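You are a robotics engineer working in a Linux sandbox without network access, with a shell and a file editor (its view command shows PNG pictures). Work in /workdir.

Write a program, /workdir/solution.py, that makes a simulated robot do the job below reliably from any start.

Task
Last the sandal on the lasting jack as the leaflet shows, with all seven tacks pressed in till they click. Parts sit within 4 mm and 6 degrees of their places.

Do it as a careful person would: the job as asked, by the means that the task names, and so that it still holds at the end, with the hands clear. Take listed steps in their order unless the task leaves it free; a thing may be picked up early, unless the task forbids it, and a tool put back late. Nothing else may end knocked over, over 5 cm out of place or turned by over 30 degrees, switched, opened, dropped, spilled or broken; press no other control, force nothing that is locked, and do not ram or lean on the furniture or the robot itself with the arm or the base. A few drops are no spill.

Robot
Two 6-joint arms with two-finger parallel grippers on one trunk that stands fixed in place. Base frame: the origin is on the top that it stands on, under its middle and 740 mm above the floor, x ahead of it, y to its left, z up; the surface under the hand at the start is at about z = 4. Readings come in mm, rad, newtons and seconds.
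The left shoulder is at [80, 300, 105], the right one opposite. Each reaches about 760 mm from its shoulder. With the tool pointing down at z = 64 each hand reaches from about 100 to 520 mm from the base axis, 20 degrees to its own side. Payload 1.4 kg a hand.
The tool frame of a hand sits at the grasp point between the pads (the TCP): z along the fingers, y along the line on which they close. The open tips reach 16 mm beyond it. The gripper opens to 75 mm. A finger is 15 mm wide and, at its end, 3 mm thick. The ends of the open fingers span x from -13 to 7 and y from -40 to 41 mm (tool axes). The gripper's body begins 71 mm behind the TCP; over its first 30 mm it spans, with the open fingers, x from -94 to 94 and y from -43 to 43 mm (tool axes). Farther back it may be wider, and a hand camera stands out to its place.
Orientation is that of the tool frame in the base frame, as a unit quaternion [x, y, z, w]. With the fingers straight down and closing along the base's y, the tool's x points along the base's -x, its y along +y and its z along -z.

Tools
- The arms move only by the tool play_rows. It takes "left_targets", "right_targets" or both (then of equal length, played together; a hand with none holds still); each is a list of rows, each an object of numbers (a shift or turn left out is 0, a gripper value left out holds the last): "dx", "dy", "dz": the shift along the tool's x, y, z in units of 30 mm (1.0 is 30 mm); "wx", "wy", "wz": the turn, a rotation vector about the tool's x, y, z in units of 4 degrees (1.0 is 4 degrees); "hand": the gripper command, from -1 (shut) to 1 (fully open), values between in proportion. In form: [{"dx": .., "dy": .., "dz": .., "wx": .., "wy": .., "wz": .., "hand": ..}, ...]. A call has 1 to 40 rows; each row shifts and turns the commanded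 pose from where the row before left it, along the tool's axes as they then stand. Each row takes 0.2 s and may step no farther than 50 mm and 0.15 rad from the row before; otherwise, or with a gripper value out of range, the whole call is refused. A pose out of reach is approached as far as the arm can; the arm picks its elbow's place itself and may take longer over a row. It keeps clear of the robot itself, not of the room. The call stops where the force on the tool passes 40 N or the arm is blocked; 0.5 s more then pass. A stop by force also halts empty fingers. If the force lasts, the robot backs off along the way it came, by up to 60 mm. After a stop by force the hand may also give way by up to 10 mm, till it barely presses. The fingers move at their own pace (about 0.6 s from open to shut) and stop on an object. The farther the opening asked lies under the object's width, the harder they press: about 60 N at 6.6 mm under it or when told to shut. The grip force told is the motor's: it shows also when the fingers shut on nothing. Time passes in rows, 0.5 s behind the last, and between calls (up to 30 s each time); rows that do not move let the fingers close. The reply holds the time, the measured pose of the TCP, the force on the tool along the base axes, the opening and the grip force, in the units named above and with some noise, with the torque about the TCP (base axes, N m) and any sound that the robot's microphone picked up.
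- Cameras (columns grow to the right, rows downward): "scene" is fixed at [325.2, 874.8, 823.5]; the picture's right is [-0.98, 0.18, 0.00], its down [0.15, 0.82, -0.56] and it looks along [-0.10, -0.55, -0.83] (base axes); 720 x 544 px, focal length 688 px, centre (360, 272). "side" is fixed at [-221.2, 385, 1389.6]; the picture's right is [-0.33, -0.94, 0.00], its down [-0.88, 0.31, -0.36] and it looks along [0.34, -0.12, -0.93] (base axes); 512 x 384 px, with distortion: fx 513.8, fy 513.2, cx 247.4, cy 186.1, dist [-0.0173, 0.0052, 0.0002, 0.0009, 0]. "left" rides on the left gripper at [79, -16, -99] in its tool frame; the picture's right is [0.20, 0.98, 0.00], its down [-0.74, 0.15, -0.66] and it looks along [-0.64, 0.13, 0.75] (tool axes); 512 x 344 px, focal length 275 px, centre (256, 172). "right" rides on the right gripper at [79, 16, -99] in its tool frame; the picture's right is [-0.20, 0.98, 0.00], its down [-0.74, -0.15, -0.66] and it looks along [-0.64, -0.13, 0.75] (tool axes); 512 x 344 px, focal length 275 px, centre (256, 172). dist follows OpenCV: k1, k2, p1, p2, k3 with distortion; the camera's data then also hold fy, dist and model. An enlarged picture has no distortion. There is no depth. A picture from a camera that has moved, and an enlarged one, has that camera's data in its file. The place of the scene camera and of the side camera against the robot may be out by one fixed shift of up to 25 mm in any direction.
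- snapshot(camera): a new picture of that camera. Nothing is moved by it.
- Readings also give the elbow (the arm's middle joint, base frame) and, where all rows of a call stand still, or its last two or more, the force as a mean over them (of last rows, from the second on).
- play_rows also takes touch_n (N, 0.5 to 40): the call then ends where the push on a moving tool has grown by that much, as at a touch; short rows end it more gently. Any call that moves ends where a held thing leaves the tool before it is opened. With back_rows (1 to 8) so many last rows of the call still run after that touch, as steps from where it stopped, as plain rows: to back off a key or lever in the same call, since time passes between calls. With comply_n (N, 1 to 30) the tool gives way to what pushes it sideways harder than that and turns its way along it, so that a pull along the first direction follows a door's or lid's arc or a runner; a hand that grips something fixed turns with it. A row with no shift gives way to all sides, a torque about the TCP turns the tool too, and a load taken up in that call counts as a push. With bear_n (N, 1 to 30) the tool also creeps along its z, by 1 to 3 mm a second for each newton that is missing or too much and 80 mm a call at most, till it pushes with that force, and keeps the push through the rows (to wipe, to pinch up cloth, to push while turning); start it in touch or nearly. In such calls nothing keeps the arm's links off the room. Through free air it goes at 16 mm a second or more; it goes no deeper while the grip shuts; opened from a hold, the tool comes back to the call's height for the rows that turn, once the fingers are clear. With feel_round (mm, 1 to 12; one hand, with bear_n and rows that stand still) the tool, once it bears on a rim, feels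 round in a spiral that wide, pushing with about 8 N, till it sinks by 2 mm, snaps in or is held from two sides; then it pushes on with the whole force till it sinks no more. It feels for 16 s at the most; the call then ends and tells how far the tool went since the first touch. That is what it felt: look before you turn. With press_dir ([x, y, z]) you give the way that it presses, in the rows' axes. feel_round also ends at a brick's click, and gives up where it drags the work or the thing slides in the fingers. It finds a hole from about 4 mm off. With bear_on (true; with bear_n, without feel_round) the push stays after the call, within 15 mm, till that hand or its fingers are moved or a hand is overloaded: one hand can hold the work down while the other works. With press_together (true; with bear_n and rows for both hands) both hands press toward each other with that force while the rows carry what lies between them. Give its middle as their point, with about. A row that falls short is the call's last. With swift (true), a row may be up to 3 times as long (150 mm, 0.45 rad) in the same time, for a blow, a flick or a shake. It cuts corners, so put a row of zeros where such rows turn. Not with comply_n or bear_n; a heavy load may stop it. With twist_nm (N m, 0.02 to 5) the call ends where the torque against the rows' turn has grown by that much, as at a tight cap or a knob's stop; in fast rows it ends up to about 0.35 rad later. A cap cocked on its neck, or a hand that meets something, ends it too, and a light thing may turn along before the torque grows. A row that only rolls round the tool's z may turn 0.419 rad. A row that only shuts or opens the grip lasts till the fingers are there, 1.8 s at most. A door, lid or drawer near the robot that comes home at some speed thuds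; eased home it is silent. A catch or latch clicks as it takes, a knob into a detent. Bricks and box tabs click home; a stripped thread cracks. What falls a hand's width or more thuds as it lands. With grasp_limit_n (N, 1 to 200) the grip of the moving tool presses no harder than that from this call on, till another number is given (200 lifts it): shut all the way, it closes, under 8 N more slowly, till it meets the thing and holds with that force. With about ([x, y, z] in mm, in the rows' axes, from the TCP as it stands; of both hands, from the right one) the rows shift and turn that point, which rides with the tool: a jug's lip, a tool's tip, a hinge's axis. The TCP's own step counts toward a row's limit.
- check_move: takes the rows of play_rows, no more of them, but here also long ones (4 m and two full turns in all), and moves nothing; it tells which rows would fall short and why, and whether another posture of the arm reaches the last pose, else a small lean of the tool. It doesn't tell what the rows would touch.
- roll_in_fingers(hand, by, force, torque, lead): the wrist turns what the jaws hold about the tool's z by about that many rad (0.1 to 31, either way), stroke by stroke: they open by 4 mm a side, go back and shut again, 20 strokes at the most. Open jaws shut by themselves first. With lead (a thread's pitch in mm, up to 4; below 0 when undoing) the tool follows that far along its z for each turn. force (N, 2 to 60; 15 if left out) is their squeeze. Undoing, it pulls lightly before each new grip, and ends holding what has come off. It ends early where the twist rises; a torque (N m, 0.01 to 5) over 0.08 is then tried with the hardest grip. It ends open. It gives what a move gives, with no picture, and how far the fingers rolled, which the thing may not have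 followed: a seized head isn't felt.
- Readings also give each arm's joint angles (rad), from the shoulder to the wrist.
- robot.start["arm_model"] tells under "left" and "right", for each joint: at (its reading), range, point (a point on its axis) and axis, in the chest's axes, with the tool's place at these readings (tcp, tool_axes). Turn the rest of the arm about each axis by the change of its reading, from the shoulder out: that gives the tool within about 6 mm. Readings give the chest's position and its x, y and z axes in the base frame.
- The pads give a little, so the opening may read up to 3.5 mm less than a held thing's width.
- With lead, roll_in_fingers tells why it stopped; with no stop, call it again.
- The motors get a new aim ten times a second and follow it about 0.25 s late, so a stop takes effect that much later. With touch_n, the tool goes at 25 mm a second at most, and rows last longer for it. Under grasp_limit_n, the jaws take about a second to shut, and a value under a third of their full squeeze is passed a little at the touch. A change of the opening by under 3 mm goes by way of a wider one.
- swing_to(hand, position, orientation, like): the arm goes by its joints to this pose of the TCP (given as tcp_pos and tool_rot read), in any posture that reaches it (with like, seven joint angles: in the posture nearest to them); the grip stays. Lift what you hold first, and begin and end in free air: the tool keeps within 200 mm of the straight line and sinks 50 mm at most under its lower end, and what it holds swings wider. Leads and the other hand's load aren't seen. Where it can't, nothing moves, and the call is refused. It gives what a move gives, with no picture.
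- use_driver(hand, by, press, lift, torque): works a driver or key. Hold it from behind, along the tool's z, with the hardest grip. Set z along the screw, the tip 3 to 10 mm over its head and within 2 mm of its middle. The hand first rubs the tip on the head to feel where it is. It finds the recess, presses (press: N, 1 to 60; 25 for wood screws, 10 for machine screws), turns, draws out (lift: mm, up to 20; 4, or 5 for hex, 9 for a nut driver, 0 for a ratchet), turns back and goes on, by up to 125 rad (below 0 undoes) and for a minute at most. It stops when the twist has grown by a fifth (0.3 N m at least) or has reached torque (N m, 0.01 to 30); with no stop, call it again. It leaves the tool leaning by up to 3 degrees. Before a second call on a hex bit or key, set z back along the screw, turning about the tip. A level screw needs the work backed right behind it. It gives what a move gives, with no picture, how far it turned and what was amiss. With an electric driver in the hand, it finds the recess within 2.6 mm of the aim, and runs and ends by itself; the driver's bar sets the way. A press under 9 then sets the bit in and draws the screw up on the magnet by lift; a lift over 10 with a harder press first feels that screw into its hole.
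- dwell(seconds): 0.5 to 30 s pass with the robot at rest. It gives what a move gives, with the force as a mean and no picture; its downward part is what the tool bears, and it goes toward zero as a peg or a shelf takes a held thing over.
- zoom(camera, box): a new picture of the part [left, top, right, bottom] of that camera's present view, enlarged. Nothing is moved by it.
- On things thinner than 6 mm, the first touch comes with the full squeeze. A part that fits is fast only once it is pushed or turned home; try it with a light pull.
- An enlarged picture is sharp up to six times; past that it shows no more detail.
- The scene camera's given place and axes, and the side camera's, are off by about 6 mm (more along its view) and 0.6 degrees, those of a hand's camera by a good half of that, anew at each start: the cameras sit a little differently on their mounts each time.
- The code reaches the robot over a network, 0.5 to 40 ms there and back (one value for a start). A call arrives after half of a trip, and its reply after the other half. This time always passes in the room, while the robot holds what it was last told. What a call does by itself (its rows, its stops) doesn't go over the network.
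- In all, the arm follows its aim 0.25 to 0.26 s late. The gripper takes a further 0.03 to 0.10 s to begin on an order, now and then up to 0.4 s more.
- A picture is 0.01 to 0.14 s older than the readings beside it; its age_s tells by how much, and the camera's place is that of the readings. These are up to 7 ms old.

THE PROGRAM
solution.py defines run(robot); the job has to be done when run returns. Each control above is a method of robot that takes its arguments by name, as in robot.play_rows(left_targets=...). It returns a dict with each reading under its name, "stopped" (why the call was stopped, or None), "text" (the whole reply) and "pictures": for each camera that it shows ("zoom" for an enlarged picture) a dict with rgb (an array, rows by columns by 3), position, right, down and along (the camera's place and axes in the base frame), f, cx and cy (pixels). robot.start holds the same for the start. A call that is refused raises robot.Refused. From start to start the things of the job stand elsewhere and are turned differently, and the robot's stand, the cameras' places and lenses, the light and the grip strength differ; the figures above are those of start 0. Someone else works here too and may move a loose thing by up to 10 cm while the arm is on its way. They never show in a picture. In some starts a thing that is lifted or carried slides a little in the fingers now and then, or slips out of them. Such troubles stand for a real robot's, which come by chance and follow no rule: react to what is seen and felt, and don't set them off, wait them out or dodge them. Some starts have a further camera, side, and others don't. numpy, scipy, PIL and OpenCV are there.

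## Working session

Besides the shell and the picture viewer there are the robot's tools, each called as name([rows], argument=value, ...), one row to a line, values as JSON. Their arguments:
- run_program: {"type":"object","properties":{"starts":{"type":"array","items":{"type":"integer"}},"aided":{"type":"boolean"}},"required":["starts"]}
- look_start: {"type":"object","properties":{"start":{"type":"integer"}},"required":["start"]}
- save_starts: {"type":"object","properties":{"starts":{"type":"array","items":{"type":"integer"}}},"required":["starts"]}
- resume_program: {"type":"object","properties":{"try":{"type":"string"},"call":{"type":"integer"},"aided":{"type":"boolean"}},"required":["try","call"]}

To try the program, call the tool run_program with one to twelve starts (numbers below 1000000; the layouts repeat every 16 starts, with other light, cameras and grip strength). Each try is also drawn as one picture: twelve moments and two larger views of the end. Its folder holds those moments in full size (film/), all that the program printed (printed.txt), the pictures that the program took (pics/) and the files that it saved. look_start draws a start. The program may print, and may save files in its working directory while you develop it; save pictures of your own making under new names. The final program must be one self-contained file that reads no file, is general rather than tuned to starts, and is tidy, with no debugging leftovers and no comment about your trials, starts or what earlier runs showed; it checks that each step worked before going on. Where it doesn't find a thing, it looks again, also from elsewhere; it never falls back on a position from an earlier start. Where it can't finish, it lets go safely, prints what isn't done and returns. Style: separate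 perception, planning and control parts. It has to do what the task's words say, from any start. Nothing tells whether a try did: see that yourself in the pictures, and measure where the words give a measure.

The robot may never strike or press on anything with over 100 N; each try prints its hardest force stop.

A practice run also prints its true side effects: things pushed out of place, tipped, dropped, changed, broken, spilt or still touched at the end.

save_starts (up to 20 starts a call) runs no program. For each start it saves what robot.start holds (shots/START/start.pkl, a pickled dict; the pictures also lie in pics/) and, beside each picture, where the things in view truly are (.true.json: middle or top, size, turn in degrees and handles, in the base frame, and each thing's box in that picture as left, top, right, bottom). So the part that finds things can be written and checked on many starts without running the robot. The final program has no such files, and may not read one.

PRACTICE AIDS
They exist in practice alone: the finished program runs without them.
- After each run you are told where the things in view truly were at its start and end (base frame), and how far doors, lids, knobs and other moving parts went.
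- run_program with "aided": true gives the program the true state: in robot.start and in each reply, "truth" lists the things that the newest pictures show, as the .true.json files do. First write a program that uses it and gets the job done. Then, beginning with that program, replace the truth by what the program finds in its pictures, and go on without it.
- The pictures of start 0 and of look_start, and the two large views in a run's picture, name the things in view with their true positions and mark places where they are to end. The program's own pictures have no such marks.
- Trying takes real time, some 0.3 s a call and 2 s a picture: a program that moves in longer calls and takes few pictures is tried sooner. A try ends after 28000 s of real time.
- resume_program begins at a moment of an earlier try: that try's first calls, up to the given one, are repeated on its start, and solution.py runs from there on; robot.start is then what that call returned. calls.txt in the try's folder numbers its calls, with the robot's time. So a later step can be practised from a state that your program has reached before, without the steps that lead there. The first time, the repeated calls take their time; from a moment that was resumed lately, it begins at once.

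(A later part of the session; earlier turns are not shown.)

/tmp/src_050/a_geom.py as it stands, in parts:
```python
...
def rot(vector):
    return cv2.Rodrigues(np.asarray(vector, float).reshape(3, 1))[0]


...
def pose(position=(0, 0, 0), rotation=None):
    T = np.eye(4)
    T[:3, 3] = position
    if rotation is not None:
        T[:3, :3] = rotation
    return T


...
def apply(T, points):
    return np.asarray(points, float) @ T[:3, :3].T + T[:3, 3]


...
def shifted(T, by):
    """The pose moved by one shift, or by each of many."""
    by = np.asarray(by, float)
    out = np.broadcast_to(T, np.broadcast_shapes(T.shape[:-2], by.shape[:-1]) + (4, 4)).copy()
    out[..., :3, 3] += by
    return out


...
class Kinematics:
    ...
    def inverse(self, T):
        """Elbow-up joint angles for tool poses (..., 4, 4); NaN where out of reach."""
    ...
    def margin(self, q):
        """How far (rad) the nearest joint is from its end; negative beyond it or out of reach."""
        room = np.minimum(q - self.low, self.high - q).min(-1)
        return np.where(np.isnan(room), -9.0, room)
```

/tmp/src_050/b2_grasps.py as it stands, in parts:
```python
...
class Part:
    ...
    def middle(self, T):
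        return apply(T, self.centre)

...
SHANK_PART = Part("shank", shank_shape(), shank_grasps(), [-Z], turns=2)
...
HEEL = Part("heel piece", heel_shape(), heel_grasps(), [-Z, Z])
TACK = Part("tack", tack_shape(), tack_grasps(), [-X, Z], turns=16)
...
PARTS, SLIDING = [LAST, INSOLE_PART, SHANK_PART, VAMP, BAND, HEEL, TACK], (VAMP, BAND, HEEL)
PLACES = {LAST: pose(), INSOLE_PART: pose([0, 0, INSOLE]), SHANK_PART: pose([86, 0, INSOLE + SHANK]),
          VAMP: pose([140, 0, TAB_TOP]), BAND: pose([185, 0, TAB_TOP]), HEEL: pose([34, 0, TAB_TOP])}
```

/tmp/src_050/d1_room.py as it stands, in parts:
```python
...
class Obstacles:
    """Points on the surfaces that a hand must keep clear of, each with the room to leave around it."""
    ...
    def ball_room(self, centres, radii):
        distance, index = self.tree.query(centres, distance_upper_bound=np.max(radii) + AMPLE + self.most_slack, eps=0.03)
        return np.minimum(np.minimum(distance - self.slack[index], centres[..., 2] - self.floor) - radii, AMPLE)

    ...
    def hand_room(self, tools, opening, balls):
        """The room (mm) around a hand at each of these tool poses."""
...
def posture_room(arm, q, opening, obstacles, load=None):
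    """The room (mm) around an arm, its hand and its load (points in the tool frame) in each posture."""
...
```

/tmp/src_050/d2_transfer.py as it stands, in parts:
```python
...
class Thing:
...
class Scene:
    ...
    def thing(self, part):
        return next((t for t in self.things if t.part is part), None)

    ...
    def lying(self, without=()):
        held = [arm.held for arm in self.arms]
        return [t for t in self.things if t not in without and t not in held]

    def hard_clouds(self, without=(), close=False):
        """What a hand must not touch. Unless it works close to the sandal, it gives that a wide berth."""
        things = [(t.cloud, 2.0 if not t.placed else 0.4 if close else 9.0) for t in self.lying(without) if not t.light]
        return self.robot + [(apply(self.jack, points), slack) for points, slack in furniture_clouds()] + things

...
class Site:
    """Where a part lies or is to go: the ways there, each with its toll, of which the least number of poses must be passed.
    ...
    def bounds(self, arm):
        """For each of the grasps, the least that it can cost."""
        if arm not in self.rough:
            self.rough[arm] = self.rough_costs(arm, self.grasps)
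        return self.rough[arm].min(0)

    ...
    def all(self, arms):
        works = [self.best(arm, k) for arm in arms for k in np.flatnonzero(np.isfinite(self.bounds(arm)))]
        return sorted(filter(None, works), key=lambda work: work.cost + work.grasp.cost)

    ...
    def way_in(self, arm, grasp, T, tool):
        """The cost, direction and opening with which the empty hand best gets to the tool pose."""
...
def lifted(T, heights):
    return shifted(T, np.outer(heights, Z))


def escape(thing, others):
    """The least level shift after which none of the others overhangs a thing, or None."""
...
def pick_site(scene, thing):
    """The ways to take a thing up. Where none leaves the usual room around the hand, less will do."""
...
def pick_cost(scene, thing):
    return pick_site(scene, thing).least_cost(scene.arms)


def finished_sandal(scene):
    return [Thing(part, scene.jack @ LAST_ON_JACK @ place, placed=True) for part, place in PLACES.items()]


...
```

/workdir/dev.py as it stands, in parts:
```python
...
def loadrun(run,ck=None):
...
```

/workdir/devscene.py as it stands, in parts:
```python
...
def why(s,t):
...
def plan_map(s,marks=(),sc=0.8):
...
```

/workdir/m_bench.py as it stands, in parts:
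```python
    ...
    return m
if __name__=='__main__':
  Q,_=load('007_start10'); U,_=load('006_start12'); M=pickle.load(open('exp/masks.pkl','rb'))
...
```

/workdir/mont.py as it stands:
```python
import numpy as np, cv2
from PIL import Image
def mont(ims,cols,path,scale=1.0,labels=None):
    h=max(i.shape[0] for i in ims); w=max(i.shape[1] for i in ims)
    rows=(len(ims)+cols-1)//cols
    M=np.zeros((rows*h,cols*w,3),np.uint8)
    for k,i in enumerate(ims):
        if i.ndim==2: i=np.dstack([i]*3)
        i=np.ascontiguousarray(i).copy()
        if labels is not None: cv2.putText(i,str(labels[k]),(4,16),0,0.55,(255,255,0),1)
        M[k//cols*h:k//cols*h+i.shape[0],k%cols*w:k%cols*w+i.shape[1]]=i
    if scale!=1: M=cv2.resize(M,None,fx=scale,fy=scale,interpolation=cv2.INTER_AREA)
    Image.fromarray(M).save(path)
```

```bash
cd /workdir; for s in 53 55 59; do echo "== $s"; grep -h "STEP\|TROUBLE\|LAY\|ASIDE\|HAND\|PICK\|LOST" runs/050_start$s/log.txt | cut -c1-120 | awk '!/STEP/ || !/ 0$/' | head -${N:-42}; done
```

```text
== 53
  55  161s cpu 90| SET ASIDE tack
  56  195s cpu 92| PICK tack left width 11.9 open 35.9 cost 3.38+2.01 [-0.01 -0.   -1.  ]
  62  210s cpu 93| TROUBLE the tack is not where it was
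  62  210s cpu108| SET ASIDE tack
  62  210s cpu109| SET ASIDE toe band
  63  232s cpu109| PICK toe band right width 22.0 open 46.0 cost 0.00+0.00 [ 0.22 -0.05 -0.97]
  72  244s cpu110| LAY toe band [120.27 -92.65  32.71]
  81  259s cpu111| PICK tack left width 11.9 open 23.9 cost 1.11+2.14 [ 0.39  0.16 -0.91]
  93  277s cpu112| LAY tack [512.66 223.91   5.93]
 102  291s cpu116| PICK last left width 55.9 open 67.9 cost 1.40+2.64 [-0.06 -0.43 -0.9 ]
 118  317s cpu118| TROUBLE the last is not held as it should be
 118  317s cpu118| STEP last None 1
 119  329s cpu125| PICK last right width 47.8 open 71.8 cost 0.00+2.62 [ 0.28 -0.1  -0.96]
 138  355s cpu127| TROUBLE the last is not held as it should be
 138  355s cpu127| STEP last None 2
 139  367s cpu133| PICK last left width 41.3 open 65.3 cost 0.00+2.87 [ 0.25 -0.14 -0.96]
 151  382s cpu134| HAND OVER last [471.6   77.11 323.51]
 189  437s cpu138| PICK insole right width 53.3 open 75.0 cost 0.00+0.29 [ 0.09  0.49 -0.86]
 227  484s cpu141| PICK shank left width 16.0 open 40.0 cost 0.08+0.12 [ 0.32 -0.27 -0.91]
 280  584s cpu153| SET ASIDE toe band
 281  593s cpu154| PICK toe band right width 22.0 open 46.0 cost 0.00+0.00 [ 0.16 -0.14 -0.98]
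 291  608s cpu155| LAY toe band [134.09 -43.88  32.71]
 299  617s cpu155| PICK vamp strap right width 24.0 open 48.0 cost 1.37+0.00 [-0.1   0.4  -0.91]
 330  646s cpu158| STEP vamp strap None 1
 374  716s cpu171| PICK tack left width 11.9 open 35.9 cost 0.88+1.61 [-0.01 -0.   -1.  ]
 412  773s cpu182| PICK tack left width 11.9 open 35.9 cost 0.18+1.02 [ 0.57 -0.33 -0.75]
 451  824s cpu186| STEP vamp strap (140, 27) 1
 467  856s cpu189| PICK toe band left width 22.0 open 46.0 cost 0.37+0.00 [ 0.11 -0.19 -0.98]
 479  874s cpu190| LAY toe band [140.98 -11.56  32.71]
 489  896s cpu191| PICK toe band right width 22.0 open 46.0 cost 0.20+0.04 [-0.2   0.28 -0.94]
 517  937s cpu197| STEP toe band None 1
 546  984s cpu209| PICK tack right width 11.9 open 35.9 cost 0.19+1.02 [ 0.3   0.6  -0.74]
 552  998s cpu210| TROUBLE the tack is not where it was
 556 1005s cpu211| STEP toe band (185, -24) 1
 574 1048s cpu213| STEP toe band (185, -24) 1
 574 1048s cpu219| PICK tack right width 11.9 open 35.9 cost 0.19+1.25 [ 0.25  0.5  -0.83]
 607 1103s cpu223| STEP toe band (185, -24) 2
 622 1160s cpu246| PICK tack left width 11.9 open 18.9 cost 1.37+5.54 [ 0.14  0.4  -0.9 ]
 676 1237s cpu263| TROUBLE no hand can get at the heel piece
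 680 1246s cpu264| STEP heel piece None 1
 684 1258s cpu270| TROUBLE no hand can get at the heel piece
 688 1265s cpu271| STEP heel piece None 2
== 55
  67  194s cpu 75| SET ASIDE heel piece
  67  194s cpu 75| PICK heel piece left width 57.9 open 75.0 cost 0.00+0.01 [-0.04  0.03 -1.  ]
  77  217s cpu 76| LAY heel piece [138.93  24.86  28.7 ]
  86  246s cpu 89| PICK last right width 41.3 open 48.3 cost 8.70+2.87 [ 0.62  0.2  -0.75]
  88  251s cpu 91| PICK last right width 40.6 open 47.6 cost 8.89+4.64 [ 0.68  0.43 -0.59]
  91  261s cpu 92| PICK last left width 45.4 open 52.4 cost 8.52+2.38 [ 0.53 -0.26 -0.81]
  93  267s cpu 95| PICK last left width 41.3 open 48.3 cost 8.82+3.01 [ 0.41 -0.49 -0.77]
 101  278s cpu 95| TROUBLE the left hand is held up
 102  280s cpu 95| STEP last None 1
 102  280s cpu116| PICK last left width 34.7 open 41.7 cost 8.74+3.84 [ 0.39 -0.49 -0.78]
 114  313s cpu118| HAND OVER last [381.7  100.57 297.16]
 149  367s cpu123| SET ASIDE vamp strap
 150  373s cpu124| PICK vamp strap right width 1.8 open 25.8 cost 0.57+0.18 [ 0.38  0.52 -0.76]
 159  388s cpu125| LAY vamp strap [451.15   9.86  12.  ]
 167  406s cpu125| PICK insole right width 52.2 open 75.0 cost 0.15+2.40 [ 0.03  0.71 -0.71]
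 250  555s cpu173| TROUBLE no hand can get at the shank
 254  565s cpu173| STEP shank None 1
 258  604s cpu212| TROUBLE no hand can get at the shank
 262  613s cpu213| STEP shank None 2
 266  649s cpu251| TROUBLE no hand can get at the shank
 270  660s cpu252| STEP shank None 3
 274  695s cpu299| TROUBLE no hand can get at the shank
 278  702s cpu300| STEP shank None 4
 282  740s cpu338| TROUBLE no hand can get at the shank
 286  746s cpu339| STEP shank None 5
 290  780s cpu372| TROUBLE no hand can get at the shank
 294  787s cpu372| STEP shank None 6
 298  824s cpu408| TROUBLE no hand can get at the shank
 302  830s cpu409| STEP shank None 7
 306  866s cpu460| TROUBLE no hand can get at the shank
 310  871s cpu460| STEP shank None 8
 314  905s cpu500| TROUBLE no hand can get at the shank
 318  911s cpu500| STEP shank None 9
 322  946s cpu535| TROUBLE no hand can get at the shank
 326  953s cpu535| STEP shank None 10
 330  989s cpu573| TROUBLE no hand can get at the shank
 335 1001s cpu573| STEP shank None 11
 339 1036s cpu615| TROUBLE no hand can get at the shank
== 59
  61  165s cpu 76| SET ASIDE tack
  62  185s cpu 77| PICK tack right width 26.0 open 50.0 cost 0.20+2.50 [ 0.  0. -1.]
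  71  198s cpu 78| LAY tack [159.81  80.52   5.93]
  78  209s cpu 93| SET ASIDE tack
  78  209s cpu 93| PICK tack right width 11.9 open 35.9 cost 0.28+0.90 [-0.11  0.31 -0.94]
  80  232s cpu 94| PICK tack right width 11.9 open 35.9 cost 0.31+1.70 [-0.11  0.33 -0.94]
  90  246s cpu 95| LAY tack [376.07  48.45   5.93]
  97  257s cpu101| SET ASIDE vamp strap
  98  269s cpu102| PICK vamp strap left width 1.8 open 25.8 cost 0.37+0.00 [ 0.38 -0.02 -0.92]
 109  282s cpu103| LAY vamp strap [532.14 258.3   44.  ]
 119  296s cpu103| PICK last left width 51.7 open 75.0 cost 0.00+0.41 [ 0.11  0.35 -0.93]
 149  344s cpu107| PICK insole right width 53.3 open 75.0 cost 0.00+0.29 [ 0.05  0.5  -0.87]
 180  386s cpu112| PICK shank left width 16.0 open 40.0 cost 0.44+1.12 [ 0.04  0.2  -0.98]
 193  404s cpu113| LAY shank [496.62  69.47   1.55]
 202  418s cpu114| PICK shank left width 16.0 open 40.0 cost 0.20+0.32 [-0.11 -0.63 -0.77]
 241  464s cpu118| PICK vamp strap left width 24.0 open 48.0 cost 0.00+0.40 [ 0.47 -0.6  -0.65]
 251  476s cpu119| LAY vamp strap [ 356.03 -165.66   44.  ]
 260  493s cpu119| PICK vamp strap right width 24.0 open 48.0 cost 0.70+0.40 [-0.3   0.71 -0.64]
 290  528s cpu122| STEP vamp strap None 1
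 335  575s cpu126| STEP vamp strap None 2
 359  612s cpu130| PICK tack right width 11.9 open 35.9 cost 0.19+0.90 [ 0.2  -0.28 -0.94]
 411  668s cpu135| STEP vamp strap (140, -27) 1
 420  686s cpu138| PICK tack right width 11.9 open 35.9 cost 0.20+0.90 [-0.13  0.33 -0.93]
 458  747s cpu145| PICK toe band right width 22.0 open 46.0 cost 0.00+0.04 [ 0.08  0.32 -0.94]
 487  780s cpu148| STEP toe band None 1
 517  822s cpu153| PICK tack right width 11.9 open 35.9 cost 0.19+1.02 [-0.12  0.67 -0.73]
 547  869s cpu159| STEP toe band (185, -24) 1
 561  899s cpu165| PICK tack right width 11.9 open 35.9 cost 0.22+1.70 [ 0.35  0.   -0.94]
 571  914s cpu166| LAY tack [386.81   0.2    5.93]
 579  930s cpu166| PICK tack right width 11.9 open 35.9 cost 0.20+0.90 [-0.18  0.3  -0.93]
 610  979s cpu173| PICK heel piece left width 58.5 open 75.0 cost 2.21+0.09 [ 0.26 -0.02 -0.97]
 619  987s cpu174| TROUBLE the left arm may not go so near the robot
 626  996s cpu174| STEP heel piece None 1
 627  996s cpu175| PICK heel piece left width 58.6 open 75.0 cost 0.71+0.06 [ 0.01  0.01 -1.  ]
 641 1006s cpu175| LAY heel piece [133.77 -86.38  28.7 ]
 649 1019s cpu176| PICK heel piece left width 58.3 open 75.0 cost 0.00+0.21 [ 0.08 -0.49 -0.87]
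 658 1033s cpu177| TROUBLE the left arm was stopped: stopped in row 16 (left hand): the held thing left the tool; the co
 658 1033s cpu177| LOST heel piece
 662 1041s cpu178| STEP heel piece None 2
 682 1088s cpu187| STEP heel piece None 2
 686 1102s cpu192| TROUBLE no hand can get at the heel piece
 690 1111s cpu193| STEP heel piece None 3
```

```bash
cd /workdir && for s in 56 57 58 62 63; do echo "== $s"; grep -h "TROUBLE\|HAND\|LOST\|TEXT" runs/050_start$s/log.txt | grep -v "heard: snap'\]" | cut -c1-170 | head -24; grep real runs/050_start$s/log.txt; done
```

```text
== 56
 202  417s cpu115| TROUBLE no hand can get at the shank
 210  466s cpu152| TROUBLE no hand can get at the shank
 814 1338s cpu271| real 2202.849429368973
== 57
 253  477s cpu 99| HAND OVER vamp strap [250.8  -39.48 261.66]
 364  649s cpu113| TROUBLE the place for the tack is not where it was
 718 1194s cpu198| real 1851.5031769275665
== 58
  75  202s cpu 73| TROUBLE the right hand is held up
 203  417s cpu119| TROUBLE the shank is not held as it should be
 237  477s cpu124| TROUBLE the insole is not where it was
 283  550s cpu131| TROUBLE the shank is not held as it should be
 293  571s cpu133| TROUBLE the shank is not where it was
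 344  634s cpu140| HAND OVER vamp strap [300.85 -35.   245.84]
 856 1366s cpu247| real 2144.9986505508423
== 62
 258  512s cpu102| HAND OVER vamp strap [327.38 -52.46 331.59]
 304  577s cpu106| TEXT ['stopped in row 7 (right hand): the held thing left the tool; the commanded pose is now the measured one']
 307  581s cpu106| TROUBLE the right arm was stopped: stopped in row 7 (right hand): the held thing left the tool; the commanded pose is now the measured one
 508  840s cpu135| TROUBLE the toe band is not where it was
 641  983s cpu160| TROUBLE the right arm may not go so near the robot
 768 1160s cpu182| TROUBLE the tack has not stayed where it was put
 851 1332s cpu211| TROUBLE the right arm cannot reach that far
 868 1372s cpu214| TEXT ['heard: thud, thud']
1310 2018s cpu300| real 3490.2359364032745
== 63
 118  270s cpu 87| TROUBLE the tack is not where it was
 147  319s cpu 92| HAND OVER last [407.66   7.61 337.55]
 266  493s cpu107| TROUBLE the left arm finds no free route
 300  554s cpu112| HAND OVER vamp strap [324.6    1.1  283.08]
 601  975s cpu167| TROUBLE the left arm may not go so near the robot
 832 1306s cpu229| real 2002.1771705150604
```

```bash
cd /workdir
python - <<'E'
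from dev import *
ims=[]
for s in (53,55,59):
    f=sorted(glob.glob(f'runs/050_start{s}/film/*')); print(f[-3:])
E
./seg 050_start62 700 900 "settle\|measured\|watch" | cut -c1-190 | head -90
```

```text
['runs/050_start53/film/09_1170s.png', 'runs/050_start53/film/10_1301s.png', 'runs/050_start53/film/11_1467s.png']
['runs/050_start55/film/09_645s.png', 'runs/050_start55/film/10_821s.png', 'runs/050_start55/film/11_1041s.png']
['runs/050_start59/film/09_949s.png', 'runs/050_start59/film/10_1111s.png', 'runs/050_start59/film/11_1276s.png']
 704| lined up [[-0.1, -1, 0.2], [-0.2, -1, 0.4]]
 713| inspected 0.70 0.72 | 0.88 0.58 w0.84 [185.3 -0.4 4.5] [0.6 -0.4 0.7]
 713| verdict [0.7 0.6]
 713| CHECKPOINT after step 537 MB
 713| TRUE last(279 -28 103 -89/0) inso(280 -28 137 -88/0) shan(279 -1 140 92/0) stra(280 -55 114 -88/1) band(281 -100 122 -88/1) tack(306 -55 139 -25/0) tack(252 -55 139
 713| STEP toe band (185, -24) 1
 713| tack costs [None, None, 3.4, 1.6, None]
 715| may reach right [142 214 17] True
 715| PICK tack right width 11.9 open 35.9 cost 1.95+1.25 [-0.17 0.53 -0.83]
 718| refit tack 0.93 1 [-2 0.4 1.5] [1.5 1.8 -1] [0.1 -1.1 -0.2]
 721| refit tack 0.91 2 [1.5 0.3 0.4] [0.4 -1.5 0.1] [-0 -0.2 -0.2]
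 728| shut tack 10.3 50.5 for 11.9 [0.3 -0.2 0.1] [-0.1 0.6 -0.2]
 731| in hand tack 0.95 0.46 [0.1 -0.2 2.3] [-0 -0 0]
 731| CHECKPOINT tack held 537 MB
 737| inspected 0.59 0.80 | 0.94 1.29 w0.93 [184.7 -1.1 4.7] [0.1 -0.8 -0]
 737| tab offset [-0.3 -1.1 0]
 744| lined up [[-0.8, -0.6, 0.5]]
 749| lined up [[-0.3, -0.4, 1.1]]
 750| short [[-1, 0.4, -1.1]] [0.2 0.1 -0.2] [0.9 0.5 1.3]
 752| pressed 4 [1.5 0.5 8.9] 0.8 [-0.3 -0.1 3.9] False
 753| pressed 6.5 [1.5 1.4 7.1] 1.7 [-1.4 0.5 8.7] False
 754| pressed 9.5 [0.7 1.3 6.3] 2.4 [-0.5 -1.6 12.3] False
 759| inspected 0.64 1.81 | 0.40 1.51 w0.36 [184.2 -22.3 3.8] [-2.2 1.3 -0.1]
 759| inspected 0.65 1.81 | 0.50 1.09 w0.41 [185.1 -22.4 2.4] [-1.6 1.3 -0.2]
 759| inspected 0.65 1.81 | 0.48 1.70 w0.32 [184.6 -22.3 11.6] [-10.4 0.3 2.1]
 759| inspected 0.65 1.80 | 0.63 1.03 w0.59 [193.3 -25.2 1.2] [1.1 12.2 1.6]
 759| inspected 0.65 1.80 | 0.50 1.70 w0.28 [186.3 -22.6 11.3] [-11.6 0.5 10]
 764| inspected 0.62 0.71 | 0.31 1.88 w0.30 [185.5 -22.7 4.2] [0.3 -0.3 -0.6]
 764| inspected 0.63 0.71 | 0.33 1.87 w0.32 [186.2 -22 3.7] [3.1 -1.4 -1.2]
 764| inspected 0.63 0.71 | 0.32 1.93 w0.31 [184.9 -22.6 13.4] [0.6 1.9 0.1]
 764| inspected 0.65 0.73 | 0.40 1.07 w0.31 [187 -21.9 -6.8] [2.7 -3.1 -3.7]
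 764| inspected 0.65 0.71 | 0.41 1.85 w0.39 [188.9 -25.1 4.7] [-11.9 -4.2 -0.7]
 768| examined tack [265 -108 135] [266 -107 137] 0.38 0.43
 768| TROUBLE the tack has not stayed where it was put
 768| CHECKPOINT after step 537 MB
 768| TRUE last(279 -28 103 -89/0) inso(279 -28 137 -88/0) shan(279 -1 140 92/0) stra(280 -55 114 -88/1) band(281 -100 122 -87/1) tack(258 -108 146 -172/49) tack(306 -55 
 773| audit 0.79 [-2.2 -0.1 2.2] [-1 0.3 0] [-0.8 -2 3.4] [0.1 0.6 2]
 773| inspected 0.78 1.73 | 0.90 1.27 w0.90 [184.7 -0.4 4.5] [-0.8 -0.6 1.1]
 773| audit toe band 0.38 (0.87, 0.57)
 773| inspected 0.77 1.82 | 0.94 1.97 w0.91 [85.5 0.3 4.2] [-1.6 -0.2 -0.2]
 773| audit shank 0.44 (0.70, 0.31)
 773| STEP toe band (185, -24) 2
 773| blind spot [198 288 2] 0.94
 775| blind spot [179 -264 2] 0.92
 777| blind spot [487 270 2] 0.77
 779| blind spot [93 136 2] 0.72
 781| blind spot [508 114 2] 0.45
 783| blind spot [521 -276 2] 0.41
 786| blind spot [518 -114 2] 0.36
 788| blind spot [360 321 2] 0.34
 791| blind spot [78 10 2] 0.27
 791| found tack [258 -199 32] [263 -197 32] 0.61 0.45
 791| found tack [306 -66 27] [311 -56 6] 0.63 0.09
 791| found tack [318 -39 32] [316 -46 36] 1 0.41
 791| found tack [252 -214 12] [248 -218 16] 0.64 0.41
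 796| examined tack [263 -197 32] [262 -213 6] 1 0.2
 796| blind spot [61 -50 2] 0.47
 798| blind spot [318 -328 2] 0.36
 800| found tack [306 -66 27] [311 -56 6] 0.63 0.09
 800| found tack [321 -71 7] [325 -67 8] 0.4 0.14
 800| found tack [318 -42 32] [317 -50 34] 0.79 0.23
 800| found tack [307 -84 32] [299 -69 35] 0.6 0.06
 800| found tack [337 -83 32] [331 -87 8] 0.66 0.28
 804| found tack [266 -111 148] [259 -106 150] 0.4 0.46
 804| found tack [310 -59 138] [318 -61 134] 0.55 0.37
 804| found tack [256 -63 138] [259 -51 136] 0.63 0.46
 804| found tack [256 -42 138] [257 -55 135] 0.53 0.28
 804| found tack [295 -65 153] [300 -58 149] 0.42 0.24
 804| found tack [304 -44 143] [312 -52 140] 0.6 0.38
 808| examined tack [259 -106 150] [266 -109 149] 0.46 0.44
 808| blind spot [551 49 2] 0.28
 811| blind spot [561 -149 2] 0.21
 813| found tack [358 -113 32] [351 -123 34] 0.32 0.1
 813| found tack [343 -107 32] [332 -113 36] 0.85 0.23
 813| found tack [252 -34 32] [250 -20 13] 0.45 0.23
 813| found tack [313 -81 32] [299 -76 35] 0.45 -0.07
 813| found tack [337 -83 32] [326 -85 34] 0.92 0.3
 813| found tack [258 -205 27] [266 -201 26] 0.31 0.04
 813| found tack [322 -101 12] [334 -99 3] 0.69 0.24
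 813| THING last [285 -24 105] tilt 1 placed
 813| THING insole [285 -24 139] tilt 1 placed
 813| THING heel piece [135 68 14] tilt 2 
 813| THING toe band [288 -96 123] tilt 1 placed
 813| THING vamp strap [286 -50 115] tilt 1 placed
 813| THING tack [260 -53 141] tilt 1 placed
 813| THING tack [191 68 4] tilt 90 
 813| THING tack [314 -50 141] tilt 1 placed
 813| THING tack [154 -16 4] tilt 89 
 813| THING tack [180 -98 3] tilt 90 
 813| THING tack [94 -48 4] tilt 89 
```

```bash
cd /workdir && cat devscene.py; ./seg 050_start55 236 256 | cut -c1-170 | head -20; ./seg 050_start56 196 222 "settle" | cut -c1-170 | head -20; ./seg 050_start59 610 690 "settle\|blind\|THING" | cut -c1-170 | head -50
```

```text
from dev import *
import dev
from t_search import levelled
dev.say=dev.checkpoint=dev.draw=dev.report=lambda *a,**k:None
def scene_of(n):
    job,V,F=levelled(n)
    for p,t,T,sup,c in F:
        if p in PARTS: job.scene.things.append(Thing(p,T)); job.scene.things[-1].truth=t; job.scene.things[-1].sup=sup; job.scene.things[-1].c=c
    for a in job.arms: a.parked=True
    return job
def why(s,t):
    site=pick_site(s,t); out=collections.Counter()
    for arm in s.arms:
        site.bounds(arm); R=site.rough[arm]
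        for w,k in zip(*np.nonzero(np.isfinite(R))):
            g=site.grasps[k]; way=site.ways[w]; tools=shifted(way@g.pose,-2.5*g.touching*way[:,:3,:3]@g.approach); q=arm.kin.inverse(tools)
            if arm.margin(q).min()<=LEAST_MARGIN: out['reach']+=1; continue
            hr=site.hard.hand_room(tools,g.width,arm.balls).min(); pr=posture_room(arm,q,g.width,site.hard).min()
            if hr<=0: out['hand']+=1
            elif pr<=0: out['links']+=1
            else: out['wayin' if not site.way_in(arm,g,way[-1],tools[-1]) else 'ok']+=1
    return dict(out)
def plan_map(s,marks=(),sc=0.8):
    im=np.full((int(700*sc),int(1100*sc),3),255,np.uint8)
    def put(P,c):
        u=((650-P[:,1])*sc).astype(int); v=((640-P[:,0])*sc).astype(int); k=(u>=0)&(u<im.shape[1])&(v>=0)&(v<im.shape[0]); im[v[k],u[k]]=c
    for P,_ in s.robot+[(apply(s.jack,p),0) for p,_ in furniture_clouds()]: put(P[P[:,2]<110],(170,170,170))
    col={LAST:(0,120,0),INSOLE_PART:(200,150,50),SHANK_PART:(0,0,255),VAMP:(255,0,255),BAND:(0,160,160),HEEL:(180,180,0),TACK:(255,0,0)}
    for t in s.things: put(t.cloud,col[t.part])
    for t in marks: cv2.circle(im,(int((650-t.middle[1])*sc),int((640-t.middle[0])*sc)),16,(0,0,0),1)
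    return im
def ideal(n):
    job=scene_of(n); s=job.scene
    for t in s.things:
        if t.part is TACK:
            if t.truth['tilt']==90:
                a=t.pose[:3,2]*[1,1,0]; t.pose=frame_zy([0,0,0],unit(a),np.cross(Z,unit(a))); t.pose=shifted(t.pose,t.c*[1,1,0]+Z*t.truth['centre'][2]-t.middle)
            else: t.pose=shifted(t.pose,t.c*[1,1,0]+Z*t.truth['centre'][2]-t.middle)
    return job
def later_of(s,t):
    L=copy.copy(s); L.things=[u for u in s.things if u is t or u.part is TACK or list(PLACES).index(u.part)>(list(PLACES).index(t.part) if t.part is not TACK else 3)]
    for part,place in PLACES.items():
        if all(u.part is not part for u in L.things): u=Thing(part,s.jack@LAST_ON_JACK@place); u.placed=True; L.things.append(u)
    return L
 237| blind spot [509 -267 2] 0.41
 240| blind spot [72 -86 2] 0.3
 242| blind spot [300 -320 2] 0.27
 242| found shank [141 -353 32] [153 -377 36] 0.75 0.51
 242| found shank [556 210 2] [572 213 33] 0.68 0.65
 242| found shank [583 210 2] [561 210 32] 0.59 0.57
 242| found shank [420 -1 2] [409 -4 -0] 0.84 0.72
 246| examined shank [409 -4 -0] [410 -4 -0] 0.92 0.9
 246| THING last [277 -24 104] tilt 1 placed
 246| THING insole [277 -24 137] tilt 1 placed
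 246| THING heel piece [139 16 16] tilt 1 
 246| THING toe band [227 -150 14] tilt 12 
 246| THING vamp strap [463 32 9] tilt 90 
 246| THING tack [70 114 4] tilt 90 
 246| THING tack [128 264 9] tilt 90 
 246| THING tack [185 -70 6] tilt 89 
 246| THING tack [178 -146 5] tilt 90 
 246| THING tack [374 60 5] tilt 89 
 246| THING tack [444 112 4] tilt 89 
 246| THING tack [401 253 7] tilt 90 
 197| inspected 0.80 1.86 | 0.67 1.03 w0.60 [-0.1 0.1 0.7] [1.4 -0.1 -0.1]
 197| inspected 0.80 1.92 | 0.45 1.08 w0.32 [-1.2 1.1 8] [-4.9 1.4 0.7]
 197| inspected 0.81 1.94 | 0.70 1.03 w0.65 [-0.2 0.4 0.3] [1.4 -0.2 -0.1]
 197| inspected 0.80 1.91 | 0.67 1.02 w0.60 [-0 0.5 0.4] [1.4 -0.1 -0.1]
 197| verdict (0.19, 0.82) (0.24, 1.22)
 197| CHECKPOINT after step 341 MB
 197| TRUE last(278 -28 103 -90/0) inso(278 -28 137 -90/0)
 197| STEP shank None 0
 202| examined shank [233 40 7] [241 42 10] 0.73 0.8
 202| TROUBLE no hand can get at the shank
 202| CHECKPOINT after step 347 MB
 202| TRUE last(278 -28 103 -90/0) inso(278 -28 137 -90/0)
 206| audit 0.86 [0.8 -1.2 -1.2] [1 -0.3 -0] [0.6 -0.5 0.6] [0.3 0.1 -0.3]
 206| inspected 0.83 1.61 | 0.92 1.75 w0.92 [-0.1 0.5 -0.4] [-0.8 -0 -0.1]
 206| audit insole 0.18 (0.48, 1.36)
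 206| STEP shank None 1
 210| examined shank [241 42 10] [240 40 10] 0.64 0.67
 210| TROUBLE no hand can get at the shank
 210| CHECKPOINT after step 347 MB
 210| TRUE last(278 -28 103 -90/0) inso(278 -28 137 -90/0)
 610| may reach left [178 220 32] True
 610| PICK heel piece left width 58.5 open 75 cost 2.21+0.09 [0.26 -0.02 -0.97]
 613| refit heel piece 0.91 0.96 [-0.3 1.4 0.7] [-0.6 1.5 0.7] [-0.1 -0.2 0.5]
 616| refit heel piece 0.88 1.96 [-0.1 -1 -0.3] [0 -1 -0.2] [-0.1 -0.1 -0.2]
 619| TROUBLE the left arm may not go so near the robot
 619| CHECKPOINT after step 425 MB
 619| TRUE last(277 -28 103 -91/0) inso(278 -27 137 -91/0) shan(277 -1 140 90/0) stra(278 -55 114 -91/1) band(276 -100 122 -92/1) tack(253 -100 139 104/0) tack(301 -100 1
 626| audit 0.74 [-1.7 -2.2 -0.6] [0.2 0 0] [0.2 -1.2 0.9] [0.1 0.3 -0.5]
 626| inspected 0.77 1.64 | 0.76 1.98 w0.74 [86.4 -0.1 4] [-2.8 0.9 0.6]
 626| audit shank 0.59 (0.55, 0.39)
 626| STEP heel piece None 1
 626| verdict [224.7 55.1]
 627| may reach left [180 220 31] True
 627| PICK heel piece left width 58.6 open 75 cost 0.71+0.06 [0.01 0.01 -1]
 630| refit heel piece 0.91 1 [0.9 1.2 -0] [0.7 1.2 -0] [0 -0.1 -0.2]
 633| refit heel piece 0.91 2 [-0.1 -1.3 -0.7] [0.1 -1.3 -0.7] [-0.1 0 -0]
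 638| shut heel piece 58.2 25.4 for 58.6 [0.6 -0.3 0.4] [0 0 -0.2]
 641| in hand heel piece 0.78 0.99 [0.4 0 -0.7] [0.1 0.2 0.1]
 641| LAY heel piece [133.77 -86.38 28.7]
 645| touch 5.5 2.6 [0.7 -2.8 3.4]
 649| refit heel piece 0.96 1 [-0.9 -1.4 1] [1.2 -1.1 1] [-0.3 0 -0.1]
 649| PICK heel piece left width 58.3 open 75 cost 0.00+0.21 [0.08 -0.49 -0.87]
 651| refit heel piece 0.88 0.86 [-1.1 -2.3 0.7] [2 -1.5 0.7] [-0 -0.3 -0.2]
 653| refit heel piece 0.9 1.86 [0.5 -0.6 -0.9] [0.7 0.4 -0.9] [0.1 -0.1 0.1]
 655| shut heel piece 57.8 25.1 for 58.3 [1.6 0 1.5] [-0.3 0 0.1]
 657| in hand heel piece 0.84 1 [0.7 -0 0.9] [-0.3 -0.3 -0.3]
 657| CHECKPOINT heel piece held 425 MB
 657| way [[2, 0, 13.2], [16, -0, 9.2], [28, 0, 7.2], [34, -0, 4.2]]
 658| TEXT ['heard: thud', 'stopped in row 16 (left hand): the held thing left the tool; the commanded pose is now the measured one']
 658| TROUBLE the left arm was stopped: stopped in row 16 (left hand): the held thing left the tool; the commanded pose is now the measured one
 658| CHECKPOINT after step 425 MB
 658| TRUE last(277 -28 103 -91/0) inso(278 -27 137 -91/0) shan(277 -1 140 90/0) stra(278 -55 114 -91/1) band(276 -100 122 -92/1) tack(253 -100 139 104/0) tack(301 -100 1
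 658| LOST heel piece
 662| audit 0.77 [-1.2 0.9 0.8] [0.5 -0 0.2] [-1 -0.3 1.7] [0.5 0.2 -0.4]
 662| inspected 0.79 1.72 | 0.75 1.98 w0.69 [86.4 -0.2 4.3] [-3.8 0.4 0.4]
 662| inspected 0.79 1.71 | 0.75 1.98 w0.71 [86.4 -0.2 4.3] [-5.2 0.6 0.5]
 662| audit shank 0.64 (0.45, 0.51)
 662| STEP heel piece None 2
 678| found heel piece [82 -34 2] [74 -31 14] 0.81 0.69
 678| found heel piece [280 -227 17] [276 -231 11] 0.45 0.32
 678| found heel piece [59 -9 2] [73 -30 10] 0.82 0.57
 678| found heel piece [66 -63 32] [73 -43 32] 0.55 0.33
 682| examined heel piece [74 -31 14] [75 -30 16] 0.87 0.87
 682| CHECKPOINT after step 425 MB
 682| TRUE last(277 -28 103 -91/0) inso(278 -27 137 -91/0) shan(277 -1 140 90/0) stra(278 -55 114 -91/1) band(276 -100 122 -92/1) tack(253 -100 139 104/0) tack(301 -100 1
 682| STEP heel piece None 2
 682| verdict [241.3 68.3]
 686| examined heel piece [75 -30 16] [75 -31 16] 0.84 0.91
 686| TROUBLE no hand can get at the heel piece
 686| CHECKPOINT after step 425 MB
```

```bash
cd /workdir && cat > t_a.py <<'E'
from devscene import *
ims=[]
for run,ck,part in (('050_start55','0250',SHANK_PART),('050_start56','0202',SHANK_PART),('050_start53','0676',HEEL),('050_start59','0686',HEEL)):
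    job,V=loadrun(run,ck); s=job.scene; t=s.thing(part)
    print(run,t.middle.round(),t.pose[:3,:3].round(2).tolist(),round(t.lowest,1),why(s,t), len(pick_site(s,t).all(s.arms)))
    ims.append(plan_map(s,[t],0.6))
cv2.imwrite('/tmp/a.png',np.vstack([np.hstack(ims[:2]),np.hstack(ims[2:])])[...,::-1])
E
time python t_a.py; ./seg 050_start56 210 240 "settle" | cut -c1-150 | head -24
```

```text
050_start55 [410.  -5.  -0.] [[0.97, -0.26, 0.01], [0.26, 0.97, -0.01], [-0.0, 0.01, 1.0]] -1.6 {'hand': 720, 'wayin': 20, 'reach': 4} 0
050_start56 [241.  42.  10.] [[0.02, -1.0, -0.0], [1.0, 0.02, 0.0], [-0.0, -0.0, 1.0]] 9.2 {'hand': 726, 'reach': 4} 0
050_start53 [ 60. 137.  14.] [[-0.03, -1.0, -0.0], [1.0, -0.03, 0.01], [-0.01, -0.0, 1.0]] -0.6 {'hand': 154, 'reach': 11, 'links': 7} 0
050_start59 [ 75. -31.  16.] [[-1.0, 0.05, -0.02], [0.05, 1.0, -0.01], [0.02, -0.01, -1.0]] 1.2 {'hand': 156, 'links': 6, 'wayin': 2, 'reach': 3} 0
 210| examined shank [241 42 10] [240 40 10] 0.64 0.67
 210| TROUBLE no hand can get at the shank
 210| CHECKPOINT after step 347 MB
 210| TRUE last(278 -28 103 -90/0) inso(278 -28 137 -90/0)
 214| audit 0.89 [0.2 0.9 -2.9] [-0.3 0.1 0.1] [0.8 -0.2 0.8] [0.4 0.1 -0.2]
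 214| inspected 0.87 0.57 | 0.94 1.52 w0.92 [-0 1.1 1.7] [1.1 -0.1 -0.9]
 214| audit insole 0.17 (0.77, 0.28)
 214| STEP shank None 2
 214| blind spot [195 279 2] 0.95
 216| blind spot [409 -296 2] 0.87
 218| blind spot [169 -272 2] 0.87
 220| blind spot [107 125 2] 0.76
 222| blind spot [83 -138 2] 0.6
 224| blind spot [513 265 2] 0.38
 227| blind spot [270 -329 2] 0.31
 230| blind spot [113 335 2] 0.21
 230| found shank [449 -98 2] [454 -88 -1] 0.83 0.83
 230| THING last [279 -33 103] tilt 0 placed
 230| THING insole [279 -33 137] tilt 0 placed
 230| THING heel piece [177 86 16] tilt 1 
 230| THING toe band [123 -34 15] tilt 13 
 230| THING vamp strap [509 195 11] tilt 91 
 230| THING tack [433 53 4] tilt 91 
 230| THING tack [379 84 6] tilt 90 
real	0m55.369s
user	0m55.333s
sys	0m0.220s
```

View /tmp/a.png

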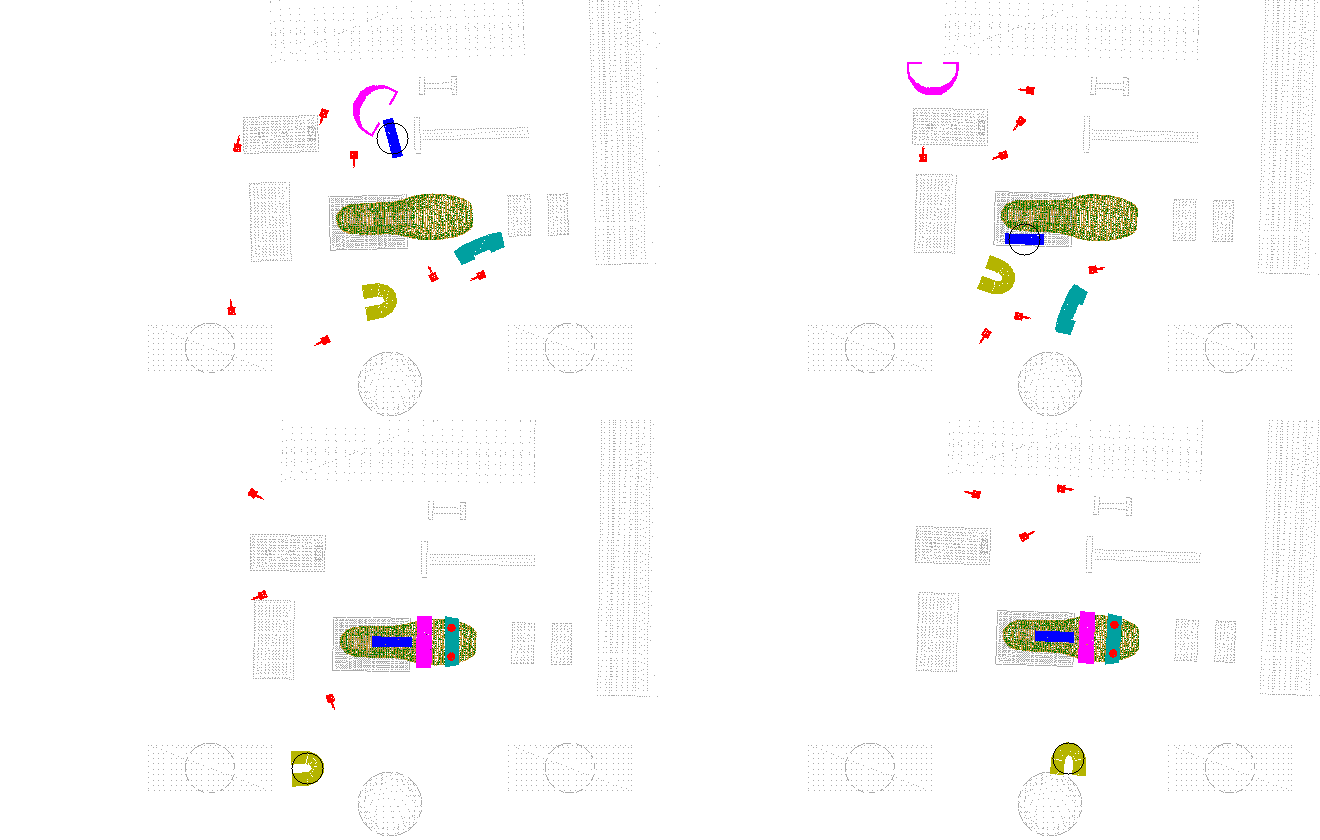

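```bash
cd /workdir && cat > t_a.py <<'E'
from devscene import *
job,V=loadrun('050_start55','0250'); s=job.scene; t=s.thing(SHANK_PART)
print(escape(t,[u for u in s.lying([t]) if u.light]), [ (a.name,len(a.barred)) for a in s.arms])
floor=t.lowest
clouds=[(p[p[:,2]>floor+2.5],sl) for p,sl in s.hard_clouds([t])]
hard=Obstacles(clouds,floor-0.01)
site=Site(t.part,[lifted(t.pose,(45,25,10,0))@turn for turn in t.part.turns],hard,None,spares=(24,12,7))
for arm in s.arms:
    b=site.bounds(arm)
    for k in np.argsort(b)[:6]:
        g=site.grasps[k]; way=site.ways[np.argmin(site.rough[arm][:,k])]; tools=shifted(way@g.pose,-2.5*g.touching*way[:,:3,:3]@g.approach); q=arm.kin.inverse(tools)
        print(arm.name,round(b[k],1),tools[-1][:3,2].round(2),arm.margin(q).round(2),hard.hand_room(tools,g.width,arm.balls).round(1),posture_room(arm,q,g.width,hard).round(1),site.way_in(arm,g,way[-1],tools[-1]))
E
time python t_a.py; grep -h "shank" runs/050_start56/log.txt | head -12 | cut -c1-130; sed -n '/^def find_parts/,/^def blind_spot/p' src/c3_search.py
```

```text
[0. 0. 0.] [('left', 0), ('right', 0)]
left 0.0 [ 0.62  0.17 -0.77] [0.75 0.77 0.77 0.77] [-21.7 -18.2 -16.4 -11.9] [-21.7 -18.2 -16.3 -11.9] None
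left 0.0 [ 0.4   0.12 -0.91] [0.51 0.58 0.64 0.67] [-18.8 -29.9 -21.4 -12.6] [-18.7 -29.9 -21.4 -12.6] None
left 0.0 [ 0.4   0.12 -0.91] [0.51 0.58 0.64 0.67] [-18.8 -29.9 -21.4 -12.6] [-18.7 -29.9 -21.4 -12.6] None
left 0.0 [ 0.62  0.17 -0.77] [0.75 0.77 0.77 0.77] [-21.7 -18.2 -16.4 -11.9] [-21.7 -18.2 -16.3 -11.9] None
left 0.0 [ 0.62  0.17 -0.77] [0.74 0.76 0.76 0.76] [-20.5 -19.1 -21.  -20.9] [-20.5 -19.1 -21.  -20.9] None
left 0.0 [ 0.4   0.12 -0.91] [0.51 0.59 0.64 0.68] [-18.4 -28.6 -21.2 -17.8] [-18.4 -28.7 -21.2 -17.8] None
right 0.0 [ 0.62  0.17 -0.77] [1.09 1.09 1.09 1.09] [-21.8 -22.8 -22.4 -15.9] [-21.9 -22.9 -22.4 -15.9] None
right 0.0 [ 0.4   0.12 -0.91] [0.7  0.77 0.82 0.86] [-19.  -21.5 -21.8 -30.3] [-19.  -21.5 -21.8 -30.3] None
right 0.0 [ 0.4   0.12 -0.91] [0.7  0.77 0.82 0.86] [-19.  -21.5 -21.8 -30.3] [-19.  -21.5 -21.8 -30.3] None
right 0.0 [ 0.62  0.17 -0.77] [1.09 1.09 1.09 1.09] [-21.8 -22.8 -22.4 -15.9] [-21.9 -22.9 -22.4 -15.9] None
right 0.0 [ 0.62  0.17 -0.77] [1.08 1.08 1.08 1.08] [-30.7 -19.4 -22.2 -20.5] [-30.7 -19.4 -22.1 -20.5] None
right 0.0 [ 0.4   0.12 -0.91] [0.71 0.79 0.84 0.88] [-18.9 -17.8 -22.8 -22.4] [-18.9 -17.8 -22.8 -22.4] None
  43   94s cpu 32|   found shank [126. 330.   2.] [132. 323.  31.] 0.62 0.43
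  43   94s cpu 34|   found shank [455. -69.   2.] [440. -80.  19.] 0.57 0.39
  43   94s cpu 34|   found shank [145. 350.   2.] [134. 327.  23.] 0.71 0.44
  43   94s cpu 35|   found shank [114. 306.  32.] [133. 320.  40.] 0.69 0.49
  49  121s cpu 36|   examined shank [133. 320.  40.] [ 93. 346.  27.] 0.23 0.29
  54  139s cpu 44|   found shank [112. 333.  32.] [115. 299.  66.] 0.19 0.18
  54  139s cpu 46|   found shank [111. 306.  32.] [111. 288.  62.] 0.32 0.29
  54  139s cpu 47|   found shank [455. -69.   2.] [440. -80.  19.] 0.57 0.39
  54  139s cpu 48|   found shank [440. -92.  12.] [436. -80.  26.] 0.68 0.44
  54  139s cpu 49|   found shank [ 553. -251.   12.] [ 558. -251.   32.] 0.77 0.57
  59  158s cpu 51|   examined shank [ 558. -251.   32.] [ 543. -211.   40.] 0.39 0.3
  65  172s cpu 54|   found shank [240.  63.  12.] [233.  40.   7.] 0.79 0.85
def find_parts(part, views, jack, known, count, ignored, rejected, on_sole=False):
    """Fits for so many parts of one kind on the bench or the sole, apart from the known (part, pose) pairs; the best first."""
    same = [other.middle(T) for other, T in known if other is part]
    blockers = [(JACK, jack)] + [(other.mesh, T) for other, T in known if other is LAST]
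    alike = [(other.mesh, T) for other, T in known if other is part or {other, part} <= GREY_PARTS]
    block = work_block(jack, {LAST: 80, INSOLE_PART: 26}.get(part, 32), (3, 3, 13) if part is LAST else (3, 3, 5))
    block = Block(jack @ LAST_ON_JACK, (-15, -55, 3), (240, 55, 23), (3, 3, 5)) if on_sole else block
    expected = [jack @ LAST_ON_STAND] if part is LAST else []
    fits = []
    for place in blobs(part, views, ignored + alike, block, count + 3 + len(rejected)):
        if sum(fit.merit > SURE for fit in fits) < count:
            near = [T for T in expected if np.linalg.norm(part.middle(T) - place) < 0.7 * part.radius]
            fit = Search(part, place, views, ignored + alike, blockers).best(near)
            say("  found", part.name, place.round(), part.middle(fit.pose).round(), round(fit.support, 2), round(fit.merit, 2))  #D
            fit.merit -= 0.25 * sum(np.linalg.norm(part.middle(fit.pose) - middle) < part.radius for middle in rejected)
            if all(np.linalg.norm(part.middle(fit.pose) - middle) > 9 for middle in same):
                fits.append(fit)
                same += [part.middle(fit.pose)] if fit.merit > SURE else []
    return sorted(fits, key=lambda fit: -fit.merit)[:count]


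def blind_spot(views, jack, explained, visited, hunting):
real	0m1.952s
user	0m2.025s
sys	0m0.120s
```

```bash
cd /workdir && cat > t_cover.py <<'E'
from devscene import *
def cases(part,n,seed=0):
    job,V=loadrun('050_start57' if 0 else '050_start56','0202'); s=job.scene
    for a in s.arms: a.barred=[]; a.parked=True
    s.things=[t for t in finished_sandal(s) if t.part is not part and (part is TACK or list(PLACES).index(t.part)<list(PLACES).index(part))]
    rng=np.random.default_rng(seed); hard=Obstacles([(p,0) for p,_ in s.hard_clouds()],-5); out=[]
    while len(out)<n:
        k=len(out)%3
        p=np.r_[rng.uniform([40,-200],[200,200]),0] if k==0 else np.r_[rng.uniform([170,-190],[400,140]),0] if k==1 else np.r_[rng.uniform([100,-280],[540,330]),0]
        local=apply(inv(s.jack),p); p[2]=8.3*(abs(local[0])<55 and -42<local[1]<32)
        t=Thing(part,pose(p,rot(Z*rng.uniform(0,6.28)))@part.rests[rng.integers(len(part.rests) if part is not TACK else 1)])
        c=t.cloud; c=c[c[:,2]>p[2]+1]
        if hard.ball_room(c+Z*1.0,0.0).min()>1.2 and np.linalg.norm(p[:2])>60: out.append(t)
    return job,s,out
if __name__=='__main__':
  for name in sys.argv[2:]:
    part=next(p for p in PARTS if p.name.startswith(name)); job,s,T=cases(part,int(sys.argv[1])); base=list(s.things); bad=[]; costs=[]; t0=time.process_time()
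    for i,t in enumerate(T):
        s.things=base+[t]; c=pick_cost(s,t); costs.append(c)
        if not np.isfinite(c): bad.append('%d:%s'%(i,t.middle.round().astype(int)))
    print(name,'none %d of %d, >5: %d'%(len(bad),len(T),sum(np.isfinite(c) and c>5 for c in costs)),'%.0fs'%(time.process_time()-t0),' '.join(bad),flush=True)
E
(timeout 550 python t_cover.py 45 shank toe > /tmp/c1.txt 2>&1 &  timeout 550 python t_cover.py 45 heel tack vamp > /tmp/c2.txt 2>&1; wait); cat /tmp/c1.txt /tmp/c2.txt; grep -n "def squeezed" -A14 src/*.py | cut -d- -f3-
```

```text
shank none 6 of 45, >5: 1 86s 4:[239 -51   1] 10:[252  -1   9] 16:[ 353 -114    1] 17:[ 278 -159    1] 34:[ 374 -115    1] 40:[ 320 -100    1]
toe none 8 of 45, >5: 4 22s 8:[257  69  26] 13:[284 -15  26] 23:[ 347 -122   18] 25:[305  -7  19] 28:[359 -53  15] 31:[ 241 -101   18] 34:[357  30  11] 40:[ 244 -128   11]
heel none 10 of 45, >5: 4 55s 1:[357 111  14] 6:[101 199  14] 10:[183 -79  14] 11:[ 278 -159   14] 20:[ 347 -122   14] 21:[ 182 -110   14] 22:[299 -95  14] 31:[357  30  14] 34:[ 303 -126   14] 37:[ 244 -128   14]
tack none 7 of 45, >5: 2 84s 10:[328 -62   6] 13:[252  -1  14] 20:[ 278 -159    6] 26:[282 168   6] 32:[337 -10   6] 37:[249 -48   6] 40:[356  -5   6]
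vamp none 5 of 45, >5: 1 22s 20:[ 347 -122   27] 22:[299 -95  12] 25:[359 -53  20] 37:[ 244 -128   12] 43:[370  19  20]
src/c3_search.py:234:def squeezed(in_hand, planned):
    """Where shutting fingers leave a part: as planned, but for where it was in the plane of the pads."""
    change = in_hand @ inv(planned)
    return twist(np.r_[change[:3, 3] * [1, 0, 1], rotvec(change) * [0, 1, 0]]) @ planned


def find_jack(views):
    """The jack's fit, refined on all of the furniture around it."""
    block = Block(pose(), [60, -520, 8], [560, 520, 8], 4.0)
    places = blobs(JACK_PART, views, (), block, 3)
    best = max((Search(JACK_PART, place + 35 * Z, views).best() for place in places), key=lambda fit: fit.merit, default=Fit(pose()))
    loose = (20, 20, 20, 0.1, 0.1, 0.1)
    best.pose = fit_shape(BENCH, fit_shape(JACK, best.pose, views, 3, loose).pose, views, 3, loose, samples=600).pose
    return best
```

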